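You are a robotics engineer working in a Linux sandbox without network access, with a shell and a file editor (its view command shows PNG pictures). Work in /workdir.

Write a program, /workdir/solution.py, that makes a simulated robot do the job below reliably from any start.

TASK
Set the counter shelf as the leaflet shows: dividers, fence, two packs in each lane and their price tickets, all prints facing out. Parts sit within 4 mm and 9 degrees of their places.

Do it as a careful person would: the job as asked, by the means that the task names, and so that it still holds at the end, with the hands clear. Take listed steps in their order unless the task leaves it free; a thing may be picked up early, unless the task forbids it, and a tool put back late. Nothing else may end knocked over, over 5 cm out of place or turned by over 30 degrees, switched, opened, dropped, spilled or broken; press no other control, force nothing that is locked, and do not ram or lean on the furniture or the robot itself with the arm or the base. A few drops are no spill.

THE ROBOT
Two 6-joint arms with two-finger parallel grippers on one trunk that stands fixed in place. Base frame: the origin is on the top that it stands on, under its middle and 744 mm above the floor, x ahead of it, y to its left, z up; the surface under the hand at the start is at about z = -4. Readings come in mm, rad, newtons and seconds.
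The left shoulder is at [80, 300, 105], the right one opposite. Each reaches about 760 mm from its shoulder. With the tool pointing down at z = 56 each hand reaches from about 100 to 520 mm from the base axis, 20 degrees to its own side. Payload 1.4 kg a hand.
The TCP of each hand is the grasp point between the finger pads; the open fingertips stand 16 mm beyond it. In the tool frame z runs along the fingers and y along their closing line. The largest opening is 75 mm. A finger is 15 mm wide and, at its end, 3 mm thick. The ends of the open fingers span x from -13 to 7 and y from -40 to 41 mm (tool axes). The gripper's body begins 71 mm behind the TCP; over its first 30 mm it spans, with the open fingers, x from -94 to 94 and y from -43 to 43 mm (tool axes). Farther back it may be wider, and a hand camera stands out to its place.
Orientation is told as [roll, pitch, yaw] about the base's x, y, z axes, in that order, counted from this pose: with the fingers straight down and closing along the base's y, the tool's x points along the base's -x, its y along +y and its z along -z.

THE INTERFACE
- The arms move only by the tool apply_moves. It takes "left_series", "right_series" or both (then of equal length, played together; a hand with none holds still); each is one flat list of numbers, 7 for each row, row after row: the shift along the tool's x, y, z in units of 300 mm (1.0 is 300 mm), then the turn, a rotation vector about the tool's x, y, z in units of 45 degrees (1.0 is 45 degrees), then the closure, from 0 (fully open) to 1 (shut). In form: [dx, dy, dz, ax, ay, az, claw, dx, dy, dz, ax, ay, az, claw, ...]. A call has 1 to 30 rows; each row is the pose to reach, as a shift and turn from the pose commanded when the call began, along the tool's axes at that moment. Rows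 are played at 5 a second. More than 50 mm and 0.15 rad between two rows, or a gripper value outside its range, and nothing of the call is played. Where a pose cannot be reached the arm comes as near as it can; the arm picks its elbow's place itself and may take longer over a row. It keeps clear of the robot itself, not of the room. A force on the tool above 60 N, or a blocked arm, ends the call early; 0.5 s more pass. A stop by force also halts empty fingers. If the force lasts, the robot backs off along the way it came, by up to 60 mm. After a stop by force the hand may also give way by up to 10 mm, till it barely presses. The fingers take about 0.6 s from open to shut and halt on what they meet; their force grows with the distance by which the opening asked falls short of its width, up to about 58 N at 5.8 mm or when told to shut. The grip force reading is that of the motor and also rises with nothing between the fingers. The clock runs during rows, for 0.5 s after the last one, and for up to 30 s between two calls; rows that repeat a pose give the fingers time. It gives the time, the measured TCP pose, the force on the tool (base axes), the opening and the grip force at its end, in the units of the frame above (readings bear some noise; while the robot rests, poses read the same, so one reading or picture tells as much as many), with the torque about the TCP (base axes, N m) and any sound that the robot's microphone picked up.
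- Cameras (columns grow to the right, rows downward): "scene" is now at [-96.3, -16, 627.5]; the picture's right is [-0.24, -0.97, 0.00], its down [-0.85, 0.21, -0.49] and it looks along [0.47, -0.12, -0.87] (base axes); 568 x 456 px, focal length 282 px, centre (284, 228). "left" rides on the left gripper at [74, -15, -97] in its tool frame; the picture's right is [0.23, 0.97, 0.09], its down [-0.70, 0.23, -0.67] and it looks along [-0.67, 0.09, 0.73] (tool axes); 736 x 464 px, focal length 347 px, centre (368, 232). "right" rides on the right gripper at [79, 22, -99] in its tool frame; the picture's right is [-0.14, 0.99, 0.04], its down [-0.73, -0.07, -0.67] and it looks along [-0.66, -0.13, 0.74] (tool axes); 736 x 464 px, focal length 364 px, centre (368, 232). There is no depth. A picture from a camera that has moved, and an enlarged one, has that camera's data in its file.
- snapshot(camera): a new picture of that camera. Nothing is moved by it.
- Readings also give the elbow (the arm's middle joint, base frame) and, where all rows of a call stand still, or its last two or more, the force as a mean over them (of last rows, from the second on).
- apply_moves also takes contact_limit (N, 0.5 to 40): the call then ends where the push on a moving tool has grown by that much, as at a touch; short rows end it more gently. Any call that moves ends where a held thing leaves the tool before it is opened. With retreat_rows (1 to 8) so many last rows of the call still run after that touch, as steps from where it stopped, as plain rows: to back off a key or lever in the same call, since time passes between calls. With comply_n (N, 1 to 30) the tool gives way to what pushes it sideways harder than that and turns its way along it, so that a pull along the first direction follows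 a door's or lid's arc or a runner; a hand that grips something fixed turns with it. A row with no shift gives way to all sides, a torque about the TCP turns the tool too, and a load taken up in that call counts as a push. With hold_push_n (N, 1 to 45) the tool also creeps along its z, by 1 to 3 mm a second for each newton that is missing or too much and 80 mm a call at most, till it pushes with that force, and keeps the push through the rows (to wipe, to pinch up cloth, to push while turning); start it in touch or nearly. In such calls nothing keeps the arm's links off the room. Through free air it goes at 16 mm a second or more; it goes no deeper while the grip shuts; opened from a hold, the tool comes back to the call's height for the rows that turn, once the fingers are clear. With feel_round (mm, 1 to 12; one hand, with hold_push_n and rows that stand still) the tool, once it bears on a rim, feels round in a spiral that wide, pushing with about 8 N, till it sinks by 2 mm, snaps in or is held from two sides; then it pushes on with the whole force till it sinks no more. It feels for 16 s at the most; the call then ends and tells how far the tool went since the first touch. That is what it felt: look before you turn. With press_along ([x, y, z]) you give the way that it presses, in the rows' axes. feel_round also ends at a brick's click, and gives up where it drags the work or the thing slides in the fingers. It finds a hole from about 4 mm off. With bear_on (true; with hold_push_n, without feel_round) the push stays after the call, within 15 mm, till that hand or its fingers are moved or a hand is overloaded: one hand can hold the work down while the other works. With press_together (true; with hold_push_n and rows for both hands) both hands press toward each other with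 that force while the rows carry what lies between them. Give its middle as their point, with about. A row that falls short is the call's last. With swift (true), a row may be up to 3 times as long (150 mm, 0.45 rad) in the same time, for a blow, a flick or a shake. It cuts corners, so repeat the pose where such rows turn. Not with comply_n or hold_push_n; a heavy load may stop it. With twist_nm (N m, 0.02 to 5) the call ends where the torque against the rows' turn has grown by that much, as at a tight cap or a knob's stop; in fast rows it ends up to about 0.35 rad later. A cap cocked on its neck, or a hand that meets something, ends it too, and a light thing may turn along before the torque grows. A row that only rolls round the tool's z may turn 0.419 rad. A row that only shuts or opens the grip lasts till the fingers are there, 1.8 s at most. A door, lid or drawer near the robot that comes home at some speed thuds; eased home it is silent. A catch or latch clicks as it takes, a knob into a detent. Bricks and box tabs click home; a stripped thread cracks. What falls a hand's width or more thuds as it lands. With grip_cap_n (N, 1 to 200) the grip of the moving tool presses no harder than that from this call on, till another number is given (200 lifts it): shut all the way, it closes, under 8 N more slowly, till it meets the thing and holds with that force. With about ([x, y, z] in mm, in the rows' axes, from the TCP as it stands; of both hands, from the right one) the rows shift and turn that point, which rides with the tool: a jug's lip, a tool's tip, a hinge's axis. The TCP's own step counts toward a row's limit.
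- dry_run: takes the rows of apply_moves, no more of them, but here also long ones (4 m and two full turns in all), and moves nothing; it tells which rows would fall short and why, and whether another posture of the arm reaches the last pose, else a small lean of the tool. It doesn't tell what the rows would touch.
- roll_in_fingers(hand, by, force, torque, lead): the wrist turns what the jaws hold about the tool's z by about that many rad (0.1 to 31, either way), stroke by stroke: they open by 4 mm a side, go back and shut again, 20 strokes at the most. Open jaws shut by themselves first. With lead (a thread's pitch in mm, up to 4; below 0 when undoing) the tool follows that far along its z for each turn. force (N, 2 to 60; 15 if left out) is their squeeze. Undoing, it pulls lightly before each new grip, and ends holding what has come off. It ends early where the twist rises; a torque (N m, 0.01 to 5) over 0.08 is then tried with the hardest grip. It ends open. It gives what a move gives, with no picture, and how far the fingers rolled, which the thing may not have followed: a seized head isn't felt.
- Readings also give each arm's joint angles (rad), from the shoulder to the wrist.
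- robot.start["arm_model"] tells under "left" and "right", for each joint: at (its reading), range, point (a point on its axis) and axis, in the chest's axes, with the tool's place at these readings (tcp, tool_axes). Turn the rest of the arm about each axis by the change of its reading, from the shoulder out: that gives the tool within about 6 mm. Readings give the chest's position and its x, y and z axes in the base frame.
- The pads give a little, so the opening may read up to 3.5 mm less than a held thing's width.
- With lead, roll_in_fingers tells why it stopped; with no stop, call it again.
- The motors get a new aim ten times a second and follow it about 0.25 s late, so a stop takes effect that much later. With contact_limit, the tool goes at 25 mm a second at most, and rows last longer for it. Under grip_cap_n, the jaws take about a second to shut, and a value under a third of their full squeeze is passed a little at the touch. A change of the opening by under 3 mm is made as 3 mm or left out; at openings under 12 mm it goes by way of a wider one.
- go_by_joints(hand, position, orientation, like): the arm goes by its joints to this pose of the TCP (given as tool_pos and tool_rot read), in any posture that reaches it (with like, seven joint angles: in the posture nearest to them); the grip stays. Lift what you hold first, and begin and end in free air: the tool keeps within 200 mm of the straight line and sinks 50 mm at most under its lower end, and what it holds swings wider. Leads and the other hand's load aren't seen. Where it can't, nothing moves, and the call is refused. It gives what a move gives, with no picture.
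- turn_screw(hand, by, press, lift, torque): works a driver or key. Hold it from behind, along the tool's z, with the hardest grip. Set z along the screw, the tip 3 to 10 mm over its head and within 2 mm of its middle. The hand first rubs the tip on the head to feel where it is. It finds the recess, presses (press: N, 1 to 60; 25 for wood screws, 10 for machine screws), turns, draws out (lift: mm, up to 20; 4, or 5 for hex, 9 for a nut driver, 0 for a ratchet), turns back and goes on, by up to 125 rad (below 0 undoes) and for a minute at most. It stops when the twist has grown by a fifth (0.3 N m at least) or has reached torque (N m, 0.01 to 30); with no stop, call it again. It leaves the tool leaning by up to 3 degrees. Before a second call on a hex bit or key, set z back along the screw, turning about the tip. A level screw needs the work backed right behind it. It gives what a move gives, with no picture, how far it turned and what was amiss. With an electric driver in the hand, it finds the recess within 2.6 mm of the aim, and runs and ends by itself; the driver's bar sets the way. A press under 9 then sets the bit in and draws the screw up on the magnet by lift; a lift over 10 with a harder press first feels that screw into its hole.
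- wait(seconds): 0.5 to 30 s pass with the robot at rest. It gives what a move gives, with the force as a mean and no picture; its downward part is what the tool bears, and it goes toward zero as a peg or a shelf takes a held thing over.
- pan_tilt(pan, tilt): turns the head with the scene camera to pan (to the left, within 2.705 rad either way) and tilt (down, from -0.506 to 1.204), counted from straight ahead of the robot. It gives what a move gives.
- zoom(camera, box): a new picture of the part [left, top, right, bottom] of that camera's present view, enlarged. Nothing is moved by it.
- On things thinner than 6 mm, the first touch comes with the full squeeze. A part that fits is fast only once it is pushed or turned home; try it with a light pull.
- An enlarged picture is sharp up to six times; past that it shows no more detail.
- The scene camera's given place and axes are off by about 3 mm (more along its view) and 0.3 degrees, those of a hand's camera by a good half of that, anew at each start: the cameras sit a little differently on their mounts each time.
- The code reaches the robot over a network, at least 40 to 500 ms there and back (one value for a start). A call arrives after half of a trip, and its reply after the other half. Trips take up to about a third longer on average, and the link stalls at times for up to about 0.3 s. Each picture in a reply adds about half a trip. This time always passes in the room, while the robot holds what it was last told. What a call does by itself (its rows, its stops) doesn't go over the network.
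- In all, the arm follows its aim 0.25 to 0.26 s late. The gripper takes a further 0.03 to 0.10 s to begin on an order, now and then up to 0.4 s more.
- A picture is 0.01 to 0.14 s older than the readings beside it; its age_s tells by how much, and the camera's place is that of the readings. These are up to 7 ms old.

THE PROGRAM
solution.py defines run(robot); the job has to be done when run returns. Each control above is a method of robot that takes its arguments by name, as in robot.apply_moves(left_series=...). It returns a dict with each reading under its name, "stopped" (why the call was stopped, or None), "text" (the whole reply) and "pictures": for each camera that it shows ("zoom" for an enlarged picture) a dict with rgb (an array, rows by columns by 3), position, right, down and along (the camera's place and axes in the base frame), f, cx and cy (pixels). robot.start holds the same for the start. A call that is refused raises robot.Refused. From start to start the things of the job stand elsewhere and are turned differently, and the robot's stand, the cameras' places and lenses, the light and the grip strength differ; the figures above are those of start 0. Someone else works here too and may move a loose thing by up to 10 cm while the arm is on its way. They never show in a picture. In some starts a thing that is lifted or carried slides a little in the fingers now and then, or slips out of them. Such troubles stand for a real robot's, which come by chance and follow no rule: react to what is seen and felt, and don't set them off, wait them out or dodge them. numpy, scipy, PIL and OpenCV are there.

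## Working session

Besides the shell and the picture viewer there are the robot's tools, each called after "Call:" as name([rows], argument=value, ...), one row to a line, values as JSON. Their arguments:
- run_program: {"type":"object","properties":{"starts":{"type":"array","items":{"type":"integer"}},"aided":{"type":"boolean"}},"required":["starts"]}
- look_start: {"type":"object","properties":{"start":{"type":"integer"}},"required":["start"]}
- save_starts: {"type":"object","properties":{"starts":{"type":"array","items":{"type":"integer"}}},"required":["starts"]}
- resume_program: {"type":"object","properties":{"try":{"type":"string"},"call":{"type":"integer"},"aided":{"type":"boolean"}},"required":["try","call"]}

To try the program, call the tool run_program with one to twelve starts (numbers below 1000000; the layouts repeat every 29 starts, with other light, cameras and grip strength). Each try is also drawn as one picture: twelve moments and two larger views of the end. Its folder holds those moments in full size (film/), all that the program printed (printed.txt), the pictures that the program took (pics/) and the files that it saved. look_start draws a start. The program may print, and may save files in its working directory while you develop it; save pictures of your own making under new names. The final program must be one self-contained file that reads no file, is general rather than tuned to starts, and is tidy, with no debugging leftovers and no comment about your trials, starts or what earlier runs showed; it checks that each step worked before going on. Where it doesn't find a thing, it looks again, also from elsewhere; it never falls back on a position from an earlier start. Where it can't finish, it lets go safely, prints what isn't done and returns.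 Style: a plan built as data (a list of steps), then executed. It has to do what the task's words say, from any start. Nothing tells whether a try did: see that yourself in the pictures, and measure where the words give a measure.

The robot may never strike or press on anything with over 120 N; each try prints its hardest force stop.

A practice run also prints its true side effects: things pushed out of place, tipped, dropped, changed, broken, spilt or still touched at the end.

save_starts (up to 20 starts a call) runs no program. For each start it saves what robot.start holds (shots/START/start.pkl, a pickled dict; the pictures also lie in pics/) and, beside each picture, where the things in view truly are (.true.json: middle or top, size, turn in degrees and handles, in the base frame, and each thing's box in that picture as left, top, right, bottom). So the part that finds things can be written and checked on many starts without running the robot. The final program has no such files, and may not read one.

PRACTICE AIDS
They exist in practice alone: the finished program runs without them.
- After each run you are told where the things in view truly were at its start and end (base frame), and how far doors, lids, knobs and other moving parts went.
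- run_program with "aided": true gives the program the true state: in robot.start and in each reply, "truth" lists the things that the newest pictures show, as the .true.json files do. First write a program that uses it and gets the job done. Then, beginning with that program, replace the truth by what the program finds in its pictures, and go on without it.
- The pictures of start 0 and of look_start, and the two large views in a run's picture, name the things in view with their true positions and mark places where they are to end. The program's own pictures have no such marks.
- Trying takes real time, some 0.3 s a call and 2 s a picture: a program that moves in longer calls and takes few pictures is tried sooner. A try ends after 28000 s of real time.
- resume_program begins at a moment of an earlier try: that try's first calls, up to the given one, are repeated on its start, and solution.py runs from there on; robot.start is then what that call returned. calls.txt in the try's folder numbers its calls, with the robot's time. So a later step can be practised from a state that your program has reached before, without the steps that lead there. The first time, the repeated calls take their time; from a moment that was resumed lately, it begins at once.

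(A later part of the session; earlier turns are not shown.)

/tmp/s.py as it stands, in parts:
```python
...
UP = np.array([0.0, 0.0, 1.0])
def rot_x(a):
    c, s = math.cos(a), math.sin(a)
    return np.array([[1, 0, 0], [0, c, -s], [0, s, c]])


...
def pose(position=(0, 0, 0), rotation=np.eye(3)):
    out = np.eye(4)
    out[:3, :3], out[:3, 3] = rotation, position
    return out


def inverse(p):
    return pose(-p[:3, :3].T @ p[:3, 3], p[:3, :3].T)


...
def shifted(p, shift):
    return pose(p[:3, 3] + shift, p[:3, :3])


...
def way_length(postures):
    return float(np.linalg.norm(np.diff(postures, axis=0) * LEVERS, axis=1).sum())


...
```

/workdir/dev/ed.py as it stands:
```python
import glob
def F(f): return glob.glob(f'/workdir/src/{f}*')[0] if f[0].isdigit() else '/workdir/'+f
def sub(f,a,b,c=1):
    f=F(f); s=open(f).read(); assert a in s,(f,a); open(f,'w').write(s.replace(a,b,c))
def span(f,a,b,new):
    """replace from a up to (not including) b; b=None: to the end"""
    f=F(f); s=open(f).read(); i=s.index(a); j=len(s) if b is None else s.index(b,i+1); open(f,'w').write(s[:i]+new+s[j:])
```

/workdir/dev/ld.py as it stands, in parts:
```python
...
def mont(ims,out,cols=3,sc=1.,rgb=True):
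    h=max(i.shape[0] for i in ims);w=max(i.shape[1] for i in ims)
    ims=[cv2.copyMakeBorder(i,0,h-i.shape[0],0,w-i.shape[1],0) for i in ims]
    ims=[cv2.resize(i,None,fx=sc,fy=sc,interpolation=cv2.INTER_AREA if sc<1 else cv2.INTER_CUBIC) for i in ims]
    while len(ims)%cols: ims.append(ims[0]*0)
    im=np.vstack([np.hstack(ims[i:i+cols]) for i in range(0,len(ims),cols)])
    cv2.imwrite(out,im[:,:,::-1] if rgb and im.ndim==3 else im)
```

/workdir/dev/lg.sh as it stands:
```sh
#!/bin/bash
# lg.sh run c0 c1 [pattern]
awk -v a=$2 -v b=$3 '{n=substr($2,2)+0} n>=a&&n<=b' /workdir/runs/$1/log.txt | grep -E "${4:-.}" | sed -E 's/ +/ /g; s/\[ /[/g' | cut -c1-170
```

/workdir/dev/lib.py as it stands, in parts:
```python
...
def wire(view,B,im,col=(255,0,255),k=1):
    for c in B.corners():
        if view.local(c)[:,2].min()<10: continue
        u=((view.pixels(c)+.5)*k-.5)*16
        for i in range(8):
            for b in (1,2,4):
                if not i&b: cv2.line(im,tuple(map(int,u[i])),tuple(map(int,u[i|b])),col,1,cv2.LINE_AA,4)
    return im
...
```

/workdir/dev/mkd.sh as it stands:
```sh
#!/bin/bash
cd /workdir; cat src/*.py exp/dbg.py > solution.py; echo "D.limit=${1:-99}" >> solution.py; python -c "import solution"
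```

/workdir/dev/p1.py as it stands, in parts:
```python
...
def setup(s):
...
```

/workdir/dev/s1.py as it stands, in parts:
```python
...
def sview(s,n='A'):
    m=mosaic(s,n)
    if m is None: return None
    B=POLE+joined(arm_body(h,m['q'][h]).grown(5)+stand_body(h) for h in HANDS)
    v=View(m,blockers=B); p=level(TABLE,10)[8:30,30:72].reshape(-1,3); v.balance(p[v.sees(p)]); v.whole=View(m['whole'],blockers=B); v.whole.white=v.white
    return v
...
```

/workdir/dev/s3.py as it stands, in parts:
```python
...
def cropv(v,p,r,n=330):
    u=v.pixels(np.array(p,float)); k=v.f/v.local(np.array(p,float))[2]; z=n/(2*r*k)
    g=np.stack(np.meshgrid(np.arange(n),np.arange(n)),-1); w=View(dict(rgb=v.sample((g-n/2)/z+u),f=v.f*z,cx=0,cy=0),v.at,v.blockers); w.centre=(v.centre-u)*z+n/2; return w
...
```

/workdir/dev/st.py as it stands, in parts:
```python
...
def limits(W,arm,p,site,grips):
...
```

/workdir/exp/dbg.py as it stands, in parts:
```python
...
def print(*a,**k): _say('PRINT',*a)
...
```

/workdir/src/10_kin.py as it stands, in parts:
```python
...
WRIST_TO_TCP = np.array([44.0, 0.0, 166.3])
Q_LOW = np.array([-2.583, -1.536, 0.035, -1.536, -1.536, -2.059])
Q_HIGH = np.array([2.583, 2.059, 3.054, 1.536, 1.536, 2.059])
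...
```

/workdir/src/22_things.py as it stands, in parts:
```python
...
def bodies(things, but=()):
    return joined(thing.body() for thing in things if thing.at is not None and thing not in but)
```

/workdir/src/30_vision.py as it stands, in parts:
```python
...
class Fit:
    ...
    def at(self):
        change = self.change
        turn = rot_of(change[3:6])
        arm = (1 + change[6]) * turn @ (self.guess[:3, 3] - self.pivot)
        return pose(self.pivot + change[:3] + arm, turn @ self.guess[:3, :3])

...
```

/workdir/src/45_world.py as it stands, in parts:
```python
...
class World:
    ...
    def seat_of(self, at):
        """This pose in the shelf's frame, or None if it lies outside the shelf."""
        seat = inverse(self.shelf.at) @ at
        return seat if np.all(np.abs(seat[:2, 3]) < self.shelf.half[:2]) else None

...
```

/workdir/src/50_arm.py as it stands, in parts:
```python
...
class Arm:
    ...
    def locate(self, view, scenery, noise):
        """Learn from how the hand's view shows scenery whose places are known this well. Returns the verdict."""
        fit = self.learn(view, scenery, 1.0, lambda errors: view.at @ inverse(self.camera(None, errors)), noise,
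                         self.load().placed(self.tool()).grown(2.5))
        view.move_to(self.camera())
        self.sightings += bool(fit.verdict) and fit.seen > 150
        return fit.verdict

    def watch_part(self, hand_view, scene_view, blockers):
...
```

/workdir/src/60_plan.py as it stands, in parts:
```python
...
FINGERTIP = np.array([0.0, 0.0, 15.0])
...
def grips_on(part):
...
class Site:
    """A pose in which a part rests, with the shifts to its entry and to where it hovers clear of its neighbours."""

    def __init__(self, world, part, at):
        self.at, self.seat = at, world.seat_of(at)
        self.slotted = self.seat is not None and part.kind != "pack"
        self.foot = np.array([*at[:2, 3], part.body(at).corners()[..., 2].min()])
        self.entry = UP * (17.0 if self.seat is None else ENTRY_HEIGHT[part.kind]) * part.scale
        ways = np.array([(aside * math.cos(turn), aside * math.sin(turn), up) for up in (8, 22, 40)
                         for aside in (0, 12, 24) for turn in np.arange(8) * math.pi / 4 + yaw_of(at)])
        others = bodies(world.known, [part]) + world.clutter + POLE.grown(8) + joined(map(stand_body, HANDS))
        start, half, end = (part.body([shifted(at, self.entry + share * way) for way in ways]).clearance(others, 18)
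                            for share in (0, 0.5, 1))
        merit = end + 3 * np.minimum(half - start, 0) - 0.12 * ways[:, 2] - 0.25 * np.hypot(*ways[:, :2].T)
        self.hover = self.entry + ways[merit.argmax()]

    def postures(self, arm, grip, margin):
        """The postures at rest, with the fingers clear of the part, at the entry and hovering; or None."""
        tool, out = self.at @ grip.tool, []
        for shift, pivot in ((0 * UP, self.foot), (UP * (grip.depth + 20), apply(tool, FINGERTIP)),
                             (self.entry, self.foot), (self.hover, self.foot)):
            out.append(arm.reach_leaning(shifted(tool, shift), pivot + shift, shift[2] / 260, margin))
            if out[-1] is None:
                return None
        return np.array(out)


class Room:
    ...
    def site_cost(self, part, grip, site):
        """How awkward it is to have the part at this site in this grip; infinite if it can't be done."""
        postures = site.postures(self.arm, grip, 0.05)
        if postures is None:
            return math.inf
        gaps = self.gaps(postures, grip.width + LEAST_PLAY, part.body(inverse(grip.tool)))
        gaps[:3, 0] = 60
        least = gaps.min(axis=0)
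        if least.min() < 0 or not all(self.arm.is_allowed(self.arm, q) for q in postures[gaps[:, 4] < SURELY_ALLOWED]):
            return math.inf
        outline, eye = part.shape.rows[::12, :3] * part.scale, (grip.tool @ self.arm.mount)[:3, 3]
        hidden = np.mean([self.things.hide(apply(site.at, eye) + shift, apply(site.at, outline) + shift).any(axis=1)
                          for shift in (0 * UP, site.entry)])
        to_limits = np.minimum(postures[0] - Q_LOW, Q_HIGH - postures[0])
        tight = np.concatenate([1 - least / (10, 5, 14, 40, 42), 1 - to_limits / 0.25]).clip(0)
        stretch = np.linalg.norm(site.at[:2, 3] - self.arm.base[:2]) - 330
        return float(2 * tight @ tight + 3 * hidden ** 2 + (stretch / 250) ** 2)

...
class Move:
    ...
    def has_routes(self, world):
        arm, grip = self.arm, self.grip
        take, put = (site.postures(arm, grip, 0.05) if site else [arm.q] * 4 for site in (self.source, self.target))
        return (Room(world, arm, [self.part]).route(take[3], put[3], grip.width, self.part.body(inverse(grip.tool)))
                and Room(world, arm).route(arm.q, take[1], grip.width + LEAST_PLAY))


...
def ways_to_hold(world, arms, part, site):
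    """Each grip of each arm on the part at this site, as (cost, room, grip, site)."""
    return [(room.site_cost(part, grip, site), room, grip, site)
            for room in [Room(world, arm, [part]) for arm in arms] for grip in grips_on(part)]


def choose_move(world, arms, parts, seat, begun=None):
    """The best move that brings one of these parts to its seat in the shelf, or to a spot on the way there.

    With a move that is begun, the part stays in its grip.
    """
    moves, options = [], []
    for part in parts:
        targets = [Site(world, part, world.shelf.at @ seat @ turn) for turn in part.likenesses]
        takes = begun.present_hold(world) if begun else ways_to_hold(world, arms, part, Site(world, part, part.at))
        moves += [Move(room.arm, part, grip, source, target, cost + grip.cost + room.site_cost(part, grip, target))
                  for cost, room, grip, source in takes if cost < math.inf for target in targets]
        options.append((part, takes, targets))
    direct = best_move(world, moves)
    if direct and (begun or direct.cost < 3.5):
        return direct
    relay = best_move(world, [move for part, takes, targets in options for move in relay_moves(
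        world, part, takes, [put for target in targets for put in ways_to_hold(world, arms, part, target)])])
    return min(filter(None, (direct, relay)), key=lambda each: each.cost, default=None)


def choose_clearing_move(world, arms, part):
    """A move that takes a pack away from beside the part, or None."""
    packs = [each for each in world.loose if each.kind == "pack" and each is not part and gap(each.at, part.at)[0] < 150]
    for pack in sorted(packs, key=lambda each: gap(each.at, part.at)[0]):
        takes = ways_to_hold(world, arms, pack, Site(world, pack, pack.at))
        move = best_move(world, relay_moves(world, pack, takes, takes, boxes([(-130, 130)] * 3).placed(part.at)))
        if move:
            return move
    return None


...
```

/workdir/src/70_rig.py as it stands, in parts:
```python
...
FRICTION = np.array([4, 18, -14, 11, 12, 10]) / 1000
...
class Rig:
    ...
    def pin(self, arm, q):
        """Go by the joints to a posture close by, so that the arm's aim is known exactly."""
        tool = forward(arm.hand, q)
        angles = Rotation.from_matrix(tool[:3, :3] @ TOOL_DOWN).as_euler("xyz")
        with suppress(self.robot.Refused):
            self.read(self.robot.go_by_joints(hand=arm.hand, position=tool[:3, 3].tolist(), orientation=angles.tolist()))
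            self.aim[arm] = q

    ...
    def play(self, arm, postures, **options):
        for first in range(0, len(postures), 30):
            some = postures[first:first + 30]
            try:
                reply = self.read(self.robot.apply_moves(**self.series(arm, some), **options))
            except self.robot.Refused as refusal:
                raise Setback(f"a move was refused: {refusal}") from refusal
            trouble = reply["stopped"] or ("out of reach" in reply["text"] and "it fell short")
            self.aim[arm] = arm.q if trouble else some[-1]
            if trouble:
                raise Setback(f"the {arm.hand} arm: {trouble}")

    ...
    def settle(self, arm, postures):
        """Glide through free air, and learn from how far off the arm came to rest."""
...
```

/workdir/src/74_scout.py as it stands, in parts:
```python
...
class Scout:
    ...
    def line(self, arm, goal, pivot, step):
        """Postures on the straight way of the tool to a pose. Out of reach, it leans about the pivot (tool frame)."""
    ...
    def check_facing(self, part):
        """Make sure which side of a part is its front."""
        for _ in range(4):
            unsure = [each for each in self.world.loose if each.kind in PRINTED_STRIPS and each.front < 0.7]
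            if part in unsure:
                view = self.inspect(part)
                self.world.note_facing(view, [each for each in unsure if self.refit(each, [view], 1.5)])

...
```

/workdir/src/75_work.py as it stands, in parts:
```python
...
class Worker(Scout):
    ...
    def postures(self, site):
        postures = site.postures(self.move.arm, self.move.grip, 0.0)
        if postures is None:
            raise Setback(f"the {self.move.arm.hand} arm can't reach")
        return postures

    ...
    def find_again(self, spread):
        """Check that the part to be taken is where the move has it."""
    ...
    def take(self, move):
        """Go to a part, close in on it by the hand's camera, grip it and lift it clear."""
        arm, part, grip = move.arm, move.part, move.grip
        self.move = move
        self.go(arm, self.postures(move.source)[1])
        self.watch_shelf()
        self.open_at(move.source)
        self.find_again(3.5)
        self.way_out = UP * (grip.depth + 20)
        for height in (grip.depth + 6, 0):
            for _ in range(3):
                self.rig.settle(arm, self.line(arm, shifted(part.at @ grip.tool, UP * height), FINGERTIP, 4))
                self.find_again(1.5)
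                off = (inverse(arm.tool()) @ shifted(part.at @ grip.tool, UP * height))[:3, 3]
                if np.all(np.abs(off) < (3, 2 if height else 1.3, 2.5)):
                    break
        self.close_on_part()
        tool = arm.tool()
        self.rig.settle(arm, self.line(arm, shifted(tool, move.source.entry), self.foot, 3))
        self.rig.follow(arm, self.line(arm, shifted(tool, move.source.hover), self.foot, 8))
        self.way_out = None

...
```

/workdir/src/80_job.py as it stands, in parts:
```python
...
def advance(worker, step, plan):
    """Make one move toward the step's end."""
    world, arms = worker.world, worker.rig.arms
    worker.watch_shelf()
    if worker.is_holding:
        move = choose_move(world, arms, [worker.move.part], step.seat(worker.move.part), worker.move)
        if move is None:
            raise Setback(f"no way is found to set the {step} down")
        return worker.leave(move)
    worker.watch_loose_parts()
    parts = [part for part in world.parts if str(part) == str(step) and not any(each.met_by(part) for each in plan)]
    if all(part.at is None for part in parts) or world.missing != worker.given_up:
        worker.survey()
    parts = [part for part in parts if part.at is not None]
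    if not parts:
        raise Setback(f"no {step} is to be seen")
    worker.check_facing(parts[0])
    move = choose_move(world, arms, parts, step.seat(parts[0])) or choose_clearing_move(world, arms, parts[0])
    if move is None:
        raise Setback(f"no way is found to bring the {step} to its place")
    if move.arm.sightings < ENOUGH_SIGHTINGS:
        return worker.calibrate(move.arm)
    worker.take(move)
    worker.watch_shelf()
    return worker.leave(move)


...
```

```bash
cd /workdir && dev/lg.sh 031_start4 1215 1300 'MOVE|PRINT|hold|open|STEP' | head -40; dev/lg.sh 031_start4 600 625 'MOVE|PRINT|refit'; grep -h MOVE runs/031_start0/log.txt | cut -c1-150 | head -22
```

```text
 1540 c1215 MOVE blue ticket ('right', 'shelf', 3.9, [194.0, -226.0], [404.0, 89.0], 'z', [0.21, 0.0, -0.98], 'y', [0.0, 1.0, 0.0])
 1586 c1218 open 22.0 20.4 0.1
 1601 c1226 open 0 3.6 29.4
 1611 c1233 hold ticket [0.4 -0. -0. 0. -0.2 0. ] foot [-3.2 2.2 47.9 -3.1 -4.2 0.1] ERR [0.9 -0. -0.2] t5 F [-2.7, -2.1, 1.0]
 1617 c1236 hold ticket [0.5 0. -0.2 0. -0.3 0. ] foot [1.9 0.1 22.1 -2.2 -2.9 0.2] ERR [0.2 -0.3 0.3] t3 F [4.1, 4.5, 1.5]
 1621 c1239 hold ticket [0.6 0. -0.3 0. -0.3 0. ] foot [-0.5 0.7 13.5 -1.6 -1.8 0.1] ERR [0.1 0.2 -0.2] t2 F [-2.5, -2.1, -1.1]
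 1625 c1242 hold ticket [0.8 0. -0.5 0. -0.2 0. ] foot [-1.1 2. 17.8 -1.5 -2. 0. ] ERR [0.5 0.5 1. ] t2 F [0.9, 0.8, 0.7]
 1629 c1245 hold ticket [0.8 0.1 -0.6 0. -0.3 0. ] foot [-1.7 -0.8 17. -1.8 -2. -0.1] ERR [0.8 0.9 0.2] t2 F [2.6, 2.3, 0.8]
 1636 c1249 hold ticket [0.8 0.1 -0.6 0. -0.3 0. ] foot [0.6 0.2 1.3 -1. -1.4 0.1] ERR [0.4 0.5 -0.3] t1 F [0.4, -0.1, 0.1]
 1636 c1249 PRINT Setback: the right arm can't reach.
 1647 c1253 MOVE blue ticket ('right', 'shelf', 2.8, None, [404.0, 89.0], 'z', [0.21, 0.0, -0.98], 'y', [0.0, 1.0, 0.0])
 1652 c1256 hold ticket [0.9 0.1 -0.9 0. -0.1 0. ] foot [-1.3 -1.2 47.9 -3.8 -4.1 -0.3] ERR [-0.2 0. -0.2] t5 F [-5.4, -5.1, -2.8]
 1657 c1259 hold ticket [0.9 0.1 -0.8 0. -0. 0. ] foot [-0.1 1. 13.8 -1.6 -1.8 0. ] ERR [-0.3 0.4 0.1] t2 F [-2.1, -2.2, -1.1]
 1661 c1262 hold ticket [0.8 0.1 -0.8 0. 0. 0. ] foot [0.1 0.9 17.8 -1.9 -2.1 -0.1] ERR [-0.1 0.5 1. ] t2 F [0.1, -1.1, -1.0]
 1672 c1267 hold ticket [0.8 0.1 -0.8 0. 0. 0. ] foot [1.4 0. 0.8 -0.5 -0.7 -0.2] ERR [1.5 0.4 0.2] t0 F [1.3, 1.4, 1.5]
 1672 c1267 PRINT Setback: the right arm can't reach.
 1683 c1272 MOVE blue ticket ('right', 'shelf', 2.9, None, [404.0, 89.0], 'z', [0.21, 0.0, -0.98], 'y', [0.0, 1.0, 0.0])
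 1689 c1275 hold ticket [0.9 0.1 -1. 0. 0.1 0. ] foot [-0.8 -1.1 46.2 -3.6 -3.7 -0.1] ERR [0.2 0.2 0.2] t5 F [-6.0, -6.7, -3.5]
 1694 c1278 hold ticket [0.8 0.1 -0.9 0. 0.1 0. ] foot [0.4 -0.4 13.6 -1.5 -2. -0. ] ERR [-0. 0.2 0.9] t2 F [1.7, 2.3, 0.4]
 1698 c1281 hold ticket [0.8 0.1 -0.9 0. 0.1 0. ] foot [1.2 -1.2 20.8 -2.1 -2.5 -0.1] ERR [0.6 0.7 -0. ] t3 F [2.9, 2.3, 0.9]
 1702 c1284 hold ticket [0.7 0.1 -0.9 0. 0.1 0. ] foot [1. 0.7 15.5 -1.8 -2.2 0. ] ERR [-0.4 0.3 -0.2] t2 F [-4.0, -3.5, -2.5]
 1709 c1288 hold ticket [0.7 0.1 -0.8 0. 0.1 0. ] foot [1.8 -0. 0.8 -0.5 -0.7 0.2] ERR [1.8 0.4 0.2] t0 F [-3.7, -4.8, -1.9]
 1709 c1288 PRINT Setback: the right arm can't reach.
 1720 c1293 MOVE blue ticket ('right', 'shelf', 2.9, None, [404.0, 89.0], 'z', [0.21, 0.0, -0.98], 'y', [0.0, 1.0, 0.0])
 1726 c1297 hold ticket [0.7 0.1 -1. 0.1 0.1 0. ] foot [-2.7 -2. 50.9 -4. -4. -0.5] ERR [0.3 0.4 -0.2] t5 F [3.8, 3.9, 2.1]
 1732 c1300 hold ticket [0.6 0.1 -0.9 0.1 0. 0. ] foot [0.4 0.8 16.7 -1.8 -2.3 0.1] ERR [-0.1 0.4 0.9] t2 F [7.0, 6.3, 2.7]
 746 c609 refit orange pack True #119 s0.91/67 [-0. 0.2 -0. -0. 0. -0.2] front 4.8 [111.1 47.4 66.1 0. 0. -0.2] ERR [-0.2 1.1 -0.4] t0
 746 c611 MOVE yellow pack ('right', 'shelf', 0.9, [358.0, -218.0], [290.0, 20.0], 'z', [0.0, 0.0, -1.0], 'y', [1.0, 0.0, 0.0])
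 763 c616 refit yellow pack True #121 s0.83/167 [-0.5 -0.5 0.1 -0. 0. 0.6] front 0.0 False ERR [-0.9 -0.9 -0.5] t0
 763 c616 PRINT Setback: the yellow pack faces the other way.
 767 c620 MOVE yellow pack ('right', 'shelf', 1.4, [445.0, -123.0], [290.0, 20.0], 'z', [-0.0, -0.21, -0.98], 'y', [1.0, 0.0, 0.0])
 774 c624 refit yellow pack True #123 s0.91/158 [-0.7 0.1 -0.1 0. -0. 0.2] front 1.0 False ERR [-0.4 -1.1 -1. ] t0
    79 c100 MOVE divider ('right', 'shelf', 1.9, [201.0, 128.0], [366.0, -183.0], 'z', [0.0, 0.0, -1.0], 'y', [-0.0, -1.0, -0.0])
   138 c148 MOVE divider ('right', 'shelf', 1.9, [201.0, 128.0], [367.0, -183.0], 'z', [0.0, 0.0, -1.0], 'y', [-0.0, -1.0, -0.0])
   202 c205 MOVE divider ('left', 'shelf', 1.7, [208.0, 162.0], [303.0, -179.0], 'z', [-0.41, -0.0, -0.91], 'y', [-0.0, -1.0, -0.0])
   286 c277 MOVE divider ('left', 'shelf', 1.6, [197.0, 197.0], [238.0, -176.0], 'z', [-0.59, -0.0, -0.81], 'y', [-0.0, -1.0, -0.0])
   370 c317 MOVE fence ('right', 'shelf', 1.1, [147.0, -101.0], [305.0, -133.0], 'z', [0.0, 0.0, -1.0], 'y', [0.0, 1.0, 0.0])
   443 c409 MOVE red pack ('right', 'relay', 3.8, [258.0, -274.0], [320.0, -464.0], 'z', [0.21, 0.0, -0.98], 'y', [-0.0, -1.0, -0.0])
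   510 c491 MOVE red pack ('right', 'shelf', 1.5, [320.0, -464.0], [397.0, -207.0], 'z', [0.0, 0.21, -0.98], 'y', [1.0, 0.0, 0.0])
   591 c691 MOVE blue pack ('left', 'shelf', 1.7, [236.0, 264.0], [269.0, -199.0], 'z', [0.0, 0.41, -0.91], 'y', [-1.0, -0.0, -0.0])
   717 c738 MOVE orange pack ('right', 'shelf', 1.6, [206.0, -510.0], [205.0, -195.0], 'z', [0.0, 0.21, -0.98], 'y', [1.0, 0.0, 0.0])
   788 c803 MOVE yellow pack ('right', 'shelf', 0.7, [419.0, -419.0], [333.0, -203.0], 'z', [0.0, 0.0, -1.0], 'y', [1.0, 0.0, 0.0])
   878 c878 MOVE red pack ('right', 'shelf', 2.7, [72.0, 107.0], [400.0, -166.0], 'z', [0.0, 0.21, -0.98], 'y', [-1.0, -0.0, -0.0])
   949 c954 MOVE blue pack ('right', 'relay', 2.9, [73.0, -146.0], [240.0, -16.0], 'z', [0.0, 0.0, -1.0], 'y', [0.0, 1.0, 0.0])
  1015 c994 MOVE blue pack ('right', 'shelf', 0.2, [240.0, -16.0], [272.0, -159.0], 'z', [0.0, 0.21, -0.98], 'y', [1.0, 0.0, 0.0])
  1080 c1028 MOVE orange pack ('left', 'shelf', 1.3, [298.0, 119.0], [208.0, -155.0], 'z', [0.0, 0.21, -0.98], 'y', [-1.0, -0.0, -0.0])
  1148 c1094 MOVE yellow pack ('right', 'shelf', 4.2, [-17.0, -233.0], [336.0, -162.0], 'z', [-0.0, -0.21, -0.98], 'y', [-1.0, -0.0, -0.0])
  1282 c1180 MOVE red ticket ('right', 'relay', 7.5, [178.0, -401.0], [256.0, 0.0], 'z', [0.0, 0.0, -1.0], 'y', [0.0, 1.0, 0.0])
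  1352 c1213 MOVE red ticket ('right', 'shelf', 0.6, [256.0, -1.0], [403.0, -110.0], 'z', [-0.21, -0.0, -0.98], 'y', [-0.0, -1.0, -0.0])
  1407 c1245 MOVE yellow ticket None
  1414 c1251 MOVE yellow ticket None
  1418 c1257 MOVE yellow ticket None
  1421 c1263 MOVE yellow ticket None
  1425 c1269 MOVE yellow ticket None
```

```bash
cd /workdir && PYTHONPATH=dev python - <<'EOF'
from ed import *
sub('10','Q_LOW = np.array([-2.583, -1.536, 0.035,','Q_LOW = np.array([-2.583, -1.536, 0.38,')
sub('60','''    """A pose in which a part rests, with the shifts to its entry and to where it hovers clear of its neighbours."""

    def __init__(self, world, part, at):
        self.at, self.seat = at, world.seat_of(at)
''','''    """A pose in which a part rests, with the shifts to its entry and to where it hovers clear of its neighbours."""

    def __init__(self, world, part, at, slant=0.0):
        self.at, self.seat = at, world.seat_of(at)
        self.slant = pose(rotation=rot_x(slant))  # how the hand leans across the part as it takes it
''')
sub('60','''    def postures(self, arm, grip, margin):
        """The postures at rest, with the fingers clear of the part, at the entry and hovering; or None."""
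        tool, out = self.at @ grip.tool, []
''','''    def postures(self, arm, grip, margin=0.05, lean=0.0):
        """The postures at rest, with the fingers clear of the part, at the entry and hovering; or None."""
        tool, out = self.at @ grip.tool @ self.slant, []
''')
sub('60','pivot + shift, shift[2] / 260, margin))','pivot + shift, lean + shift[2] / 260, margin))')
sub('60','postures = site.postures(self.arm, grip, 0.05)','postures = site.postures(self.arm, grip)')
sub('60','site.postures(arm, grip, 0.05) if site','site.postures(arm, grip) if site')
sub('60','''def choose_move(''','''def ways_to_take(world, arms, part):
    """The ways to hold a part where it is. If all are cramped, the hand may also slant a little."""
    ways = ways_to_hold(world, arms, part, Site(world, part, part.at))
    for slant in (-0.06, 0.06) if min(way[0] for way in ways) > 2.5 else ():
        ways += [(cost + 0.3, *rest) for cost, *rest in ways_to_hold(world, arms, part, Site(world, part, part.at, slant))]
    return ways


def choose_move(''')
sub('60','begun else ways_to_hold(world, arms, part, Site(world, part, part.at))','begun else ways_to_take(world, arms, part)')
sub('60','takes = ways_to_hold(world, arms, pack, Site(world, pack, pack.at))','takes = ways_to_take(world, arms, pack)')
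sub('70','''        with suppress(self.robot.Refused):
            return "short" not''','''        way += [q - FRICTION / 2, q + FRICTION / 2]
        with suppress(self.robot.Refused):
            return "short" not''')
sub('70','''            trouble = reply["stopped"] or ("out of reach" in reply["text"] and "it fell short")
''','''            ends_short = f" {len(some)} (row" in reply["text"] or way_length([arm.q, some[-1]]) > 15
            trouble = reply["stopped"] or ("out of reach" in reply["text"] and ends_short and "it fell short")
''')
sub('75','postures = site.postures(self.move.arm, self.move.grip, 0.0)','postures = site.postures(self.move.arm, self.move.grip, margin=0.01, lean=0.1)')
sub('75','''        self.way_out = UP * (grip.depth + 20)
        for height in (grip.depth + 6, 0):
            for _ in range(3):
                self.rig.settle(arm, self.line(arm, shifted(part.at @ grip.tool, UP * height), FINGERTIP, 4))
                self.find_again(1.5)
                off = (inverse(arm.tool()) @ shifted(part.at @ grip.tool, UP * height))[:3, 3]
''','''        self.way_out, aim = UP * (grip.depth + 20), grip.tool @ move.source.slant
        for height in (grip.depth + 6, 0):
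            for _ in range(3):
                self.rig.settle(arm, self.line(arm, shifted(part.at @ aim, UP * height), FINGERTIP, 4))
                self.find_again(1.5)
                off = (inverse(arm.tool()) @ shifted(part.at @ aim, UP * height))[:3, 3]
''')
sub('50','''        self.sightings += bool(fit.verdict) and fit.seen > 150
        return fit.verdict
''','''        verdict = fit.verdict if fit.seen > 150 else None
        self.sightings += bool(verdict)
        return verdict
''')
sub('80','''    worker.check_facing(parts[0])
''','''    for part in parts:
        worker.check_facing(part)
''')
EOF
cat > dev/g4.py <<'EOF'
from p1 import *
from st import limits
W,arms=setup(19); rnd=np.random.default_rng(119)
for a in arms: a.errors[:6]=rnd.normal(size=6)*.025; a.errors[8:11]=rnd.normal(size=3)*4
p=min((p for p in W.parts if str(p)=='orange pack'),key=lambda p:np.linalg.norm(p.at[:2,3]-(442,-157)))
for arm in arms: limits(W,arm,p,Site(W,p,p.at),grips_on(p))
print(sorted(round(w[0],1) for w in ways_to_take(W,arms,p))[:10])
v=sview(19); w=cropv(v,p.at[:3,3],170,600); im=w.rgb.copy(); wire(w,bodies(W.known),im); mont([im],'v/a.png',1)
EOF
python dev/g4.py
```

```text
   left [ 25. -15.  -6.  55.  46.] (-15, 'shelf', (0, 12)) [ 4.  0. 44.] 41 [ 0.7  0.  -0.8] [0. 1. 0.] inf
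   left [ 26. -16. -12.  55.  46.] (-16, 'shelf', (0, 12)) [-6.  0. 43.] 46 [ 0.7  0.  -0.7] [0. 1. 0.] inf
   left [ 26. -16. -12.  55.  46.] (-16, 'shelf', (0, 12)) [ 3.  0. 43.] 46 [ 0.7  0.  -0.7] [0. 1. 0.] inf
   left [ 26. -16. -12.  55.  46.] (-16, 'shelf', (0, 10)) [-15.   0.  43.] 46 [ 0.7  0.  -0.7] [0. 1. 0.] inf
   left [ 24. -17.  -1.  55.  46.] (-17, 'shelf', (0, 10)) [-14.   0.  45.] 35 [ 0.6  0.  -0.8] [0. 1. 0.] inf
   left [ 26. -17.  -6.  55.  46.] (-17, 'shelf', (0, 12)) [-5.  0. 44.] 41 [ 0.7  0.  -0.8] [0. 1. 0.] inf
   right [26.  1. 16. 55. 46.] (1, 'shelf', (0, 15)) [ 0.  8. 48.] 10 [ 0.   0.2 -1. ] [-1. -0. -0.] 3.8
   right [26. -1. 10. 55. 46.] (-1, 'shelf', (0, 17)) [ 0.  8. 42.] 10 [ 0.   0.2 -1. ] [-1. -0. -0.] inf
   right [17. -2. 12. 39. 46.] (-2, 'shelf', (2, 13)) [ 0.  0. 42.] 0 [ 0.  0. -1.] [-1. -0. -0.] inf
   right [19. -4. 18. 45. 46.] (-4, 'shelf', (0, 14)) [ 9.  0. 48.] 0 [ 0.  0. -1.] [0. 1. 0.] inf
   right [19. -5. 12. 42. 46.] (-5, 'shelf', (0, 14)) [ 9.  0. 42.] 0 [ 0.  0. -1.] [0. 1. 0.] inf
   right [19. -5. 18. 50. 46.] (-5, 'shelf', (0, 12)) [ 0.  0. 48.] 0 [ 0.  0. -1.] [0. 1. 0.] inf
[3.3, 3.5, 3.8, 3.8, inf, inf, inf, inf, inf, inf]
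```

View /workdir/v/a.png

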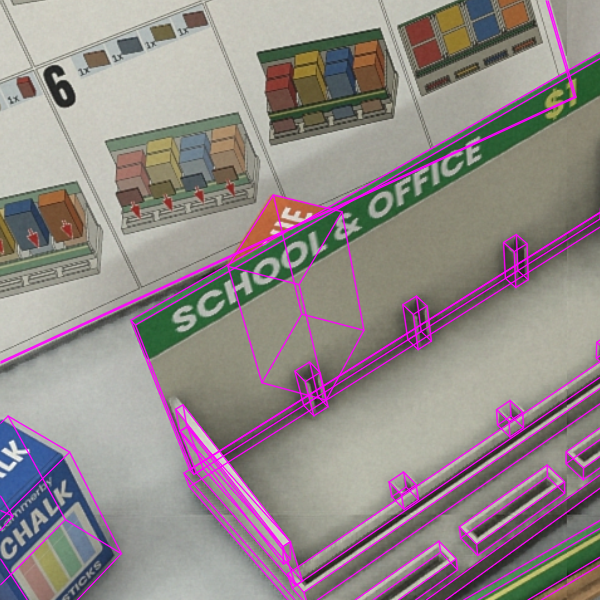

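```bash
cd /workdir && dev/mkd.sh && rm -rf dev/old/src_032 && cp -r src dev/old/src_032 && SEED=2 timeout 500 python dev/p2.py 0 19
```

```text
<0 clear yellow ticket>0 yellow ticket 0 [ 154. -315.] take ['[ 25   6 -10  29  -7][3 0 0 0 0]', '[25  8 14 55  1][3 0 3 0 0]'] put ['ok21', 'ok31'] 274
[0:2 38s] [19:2 36s] 
```

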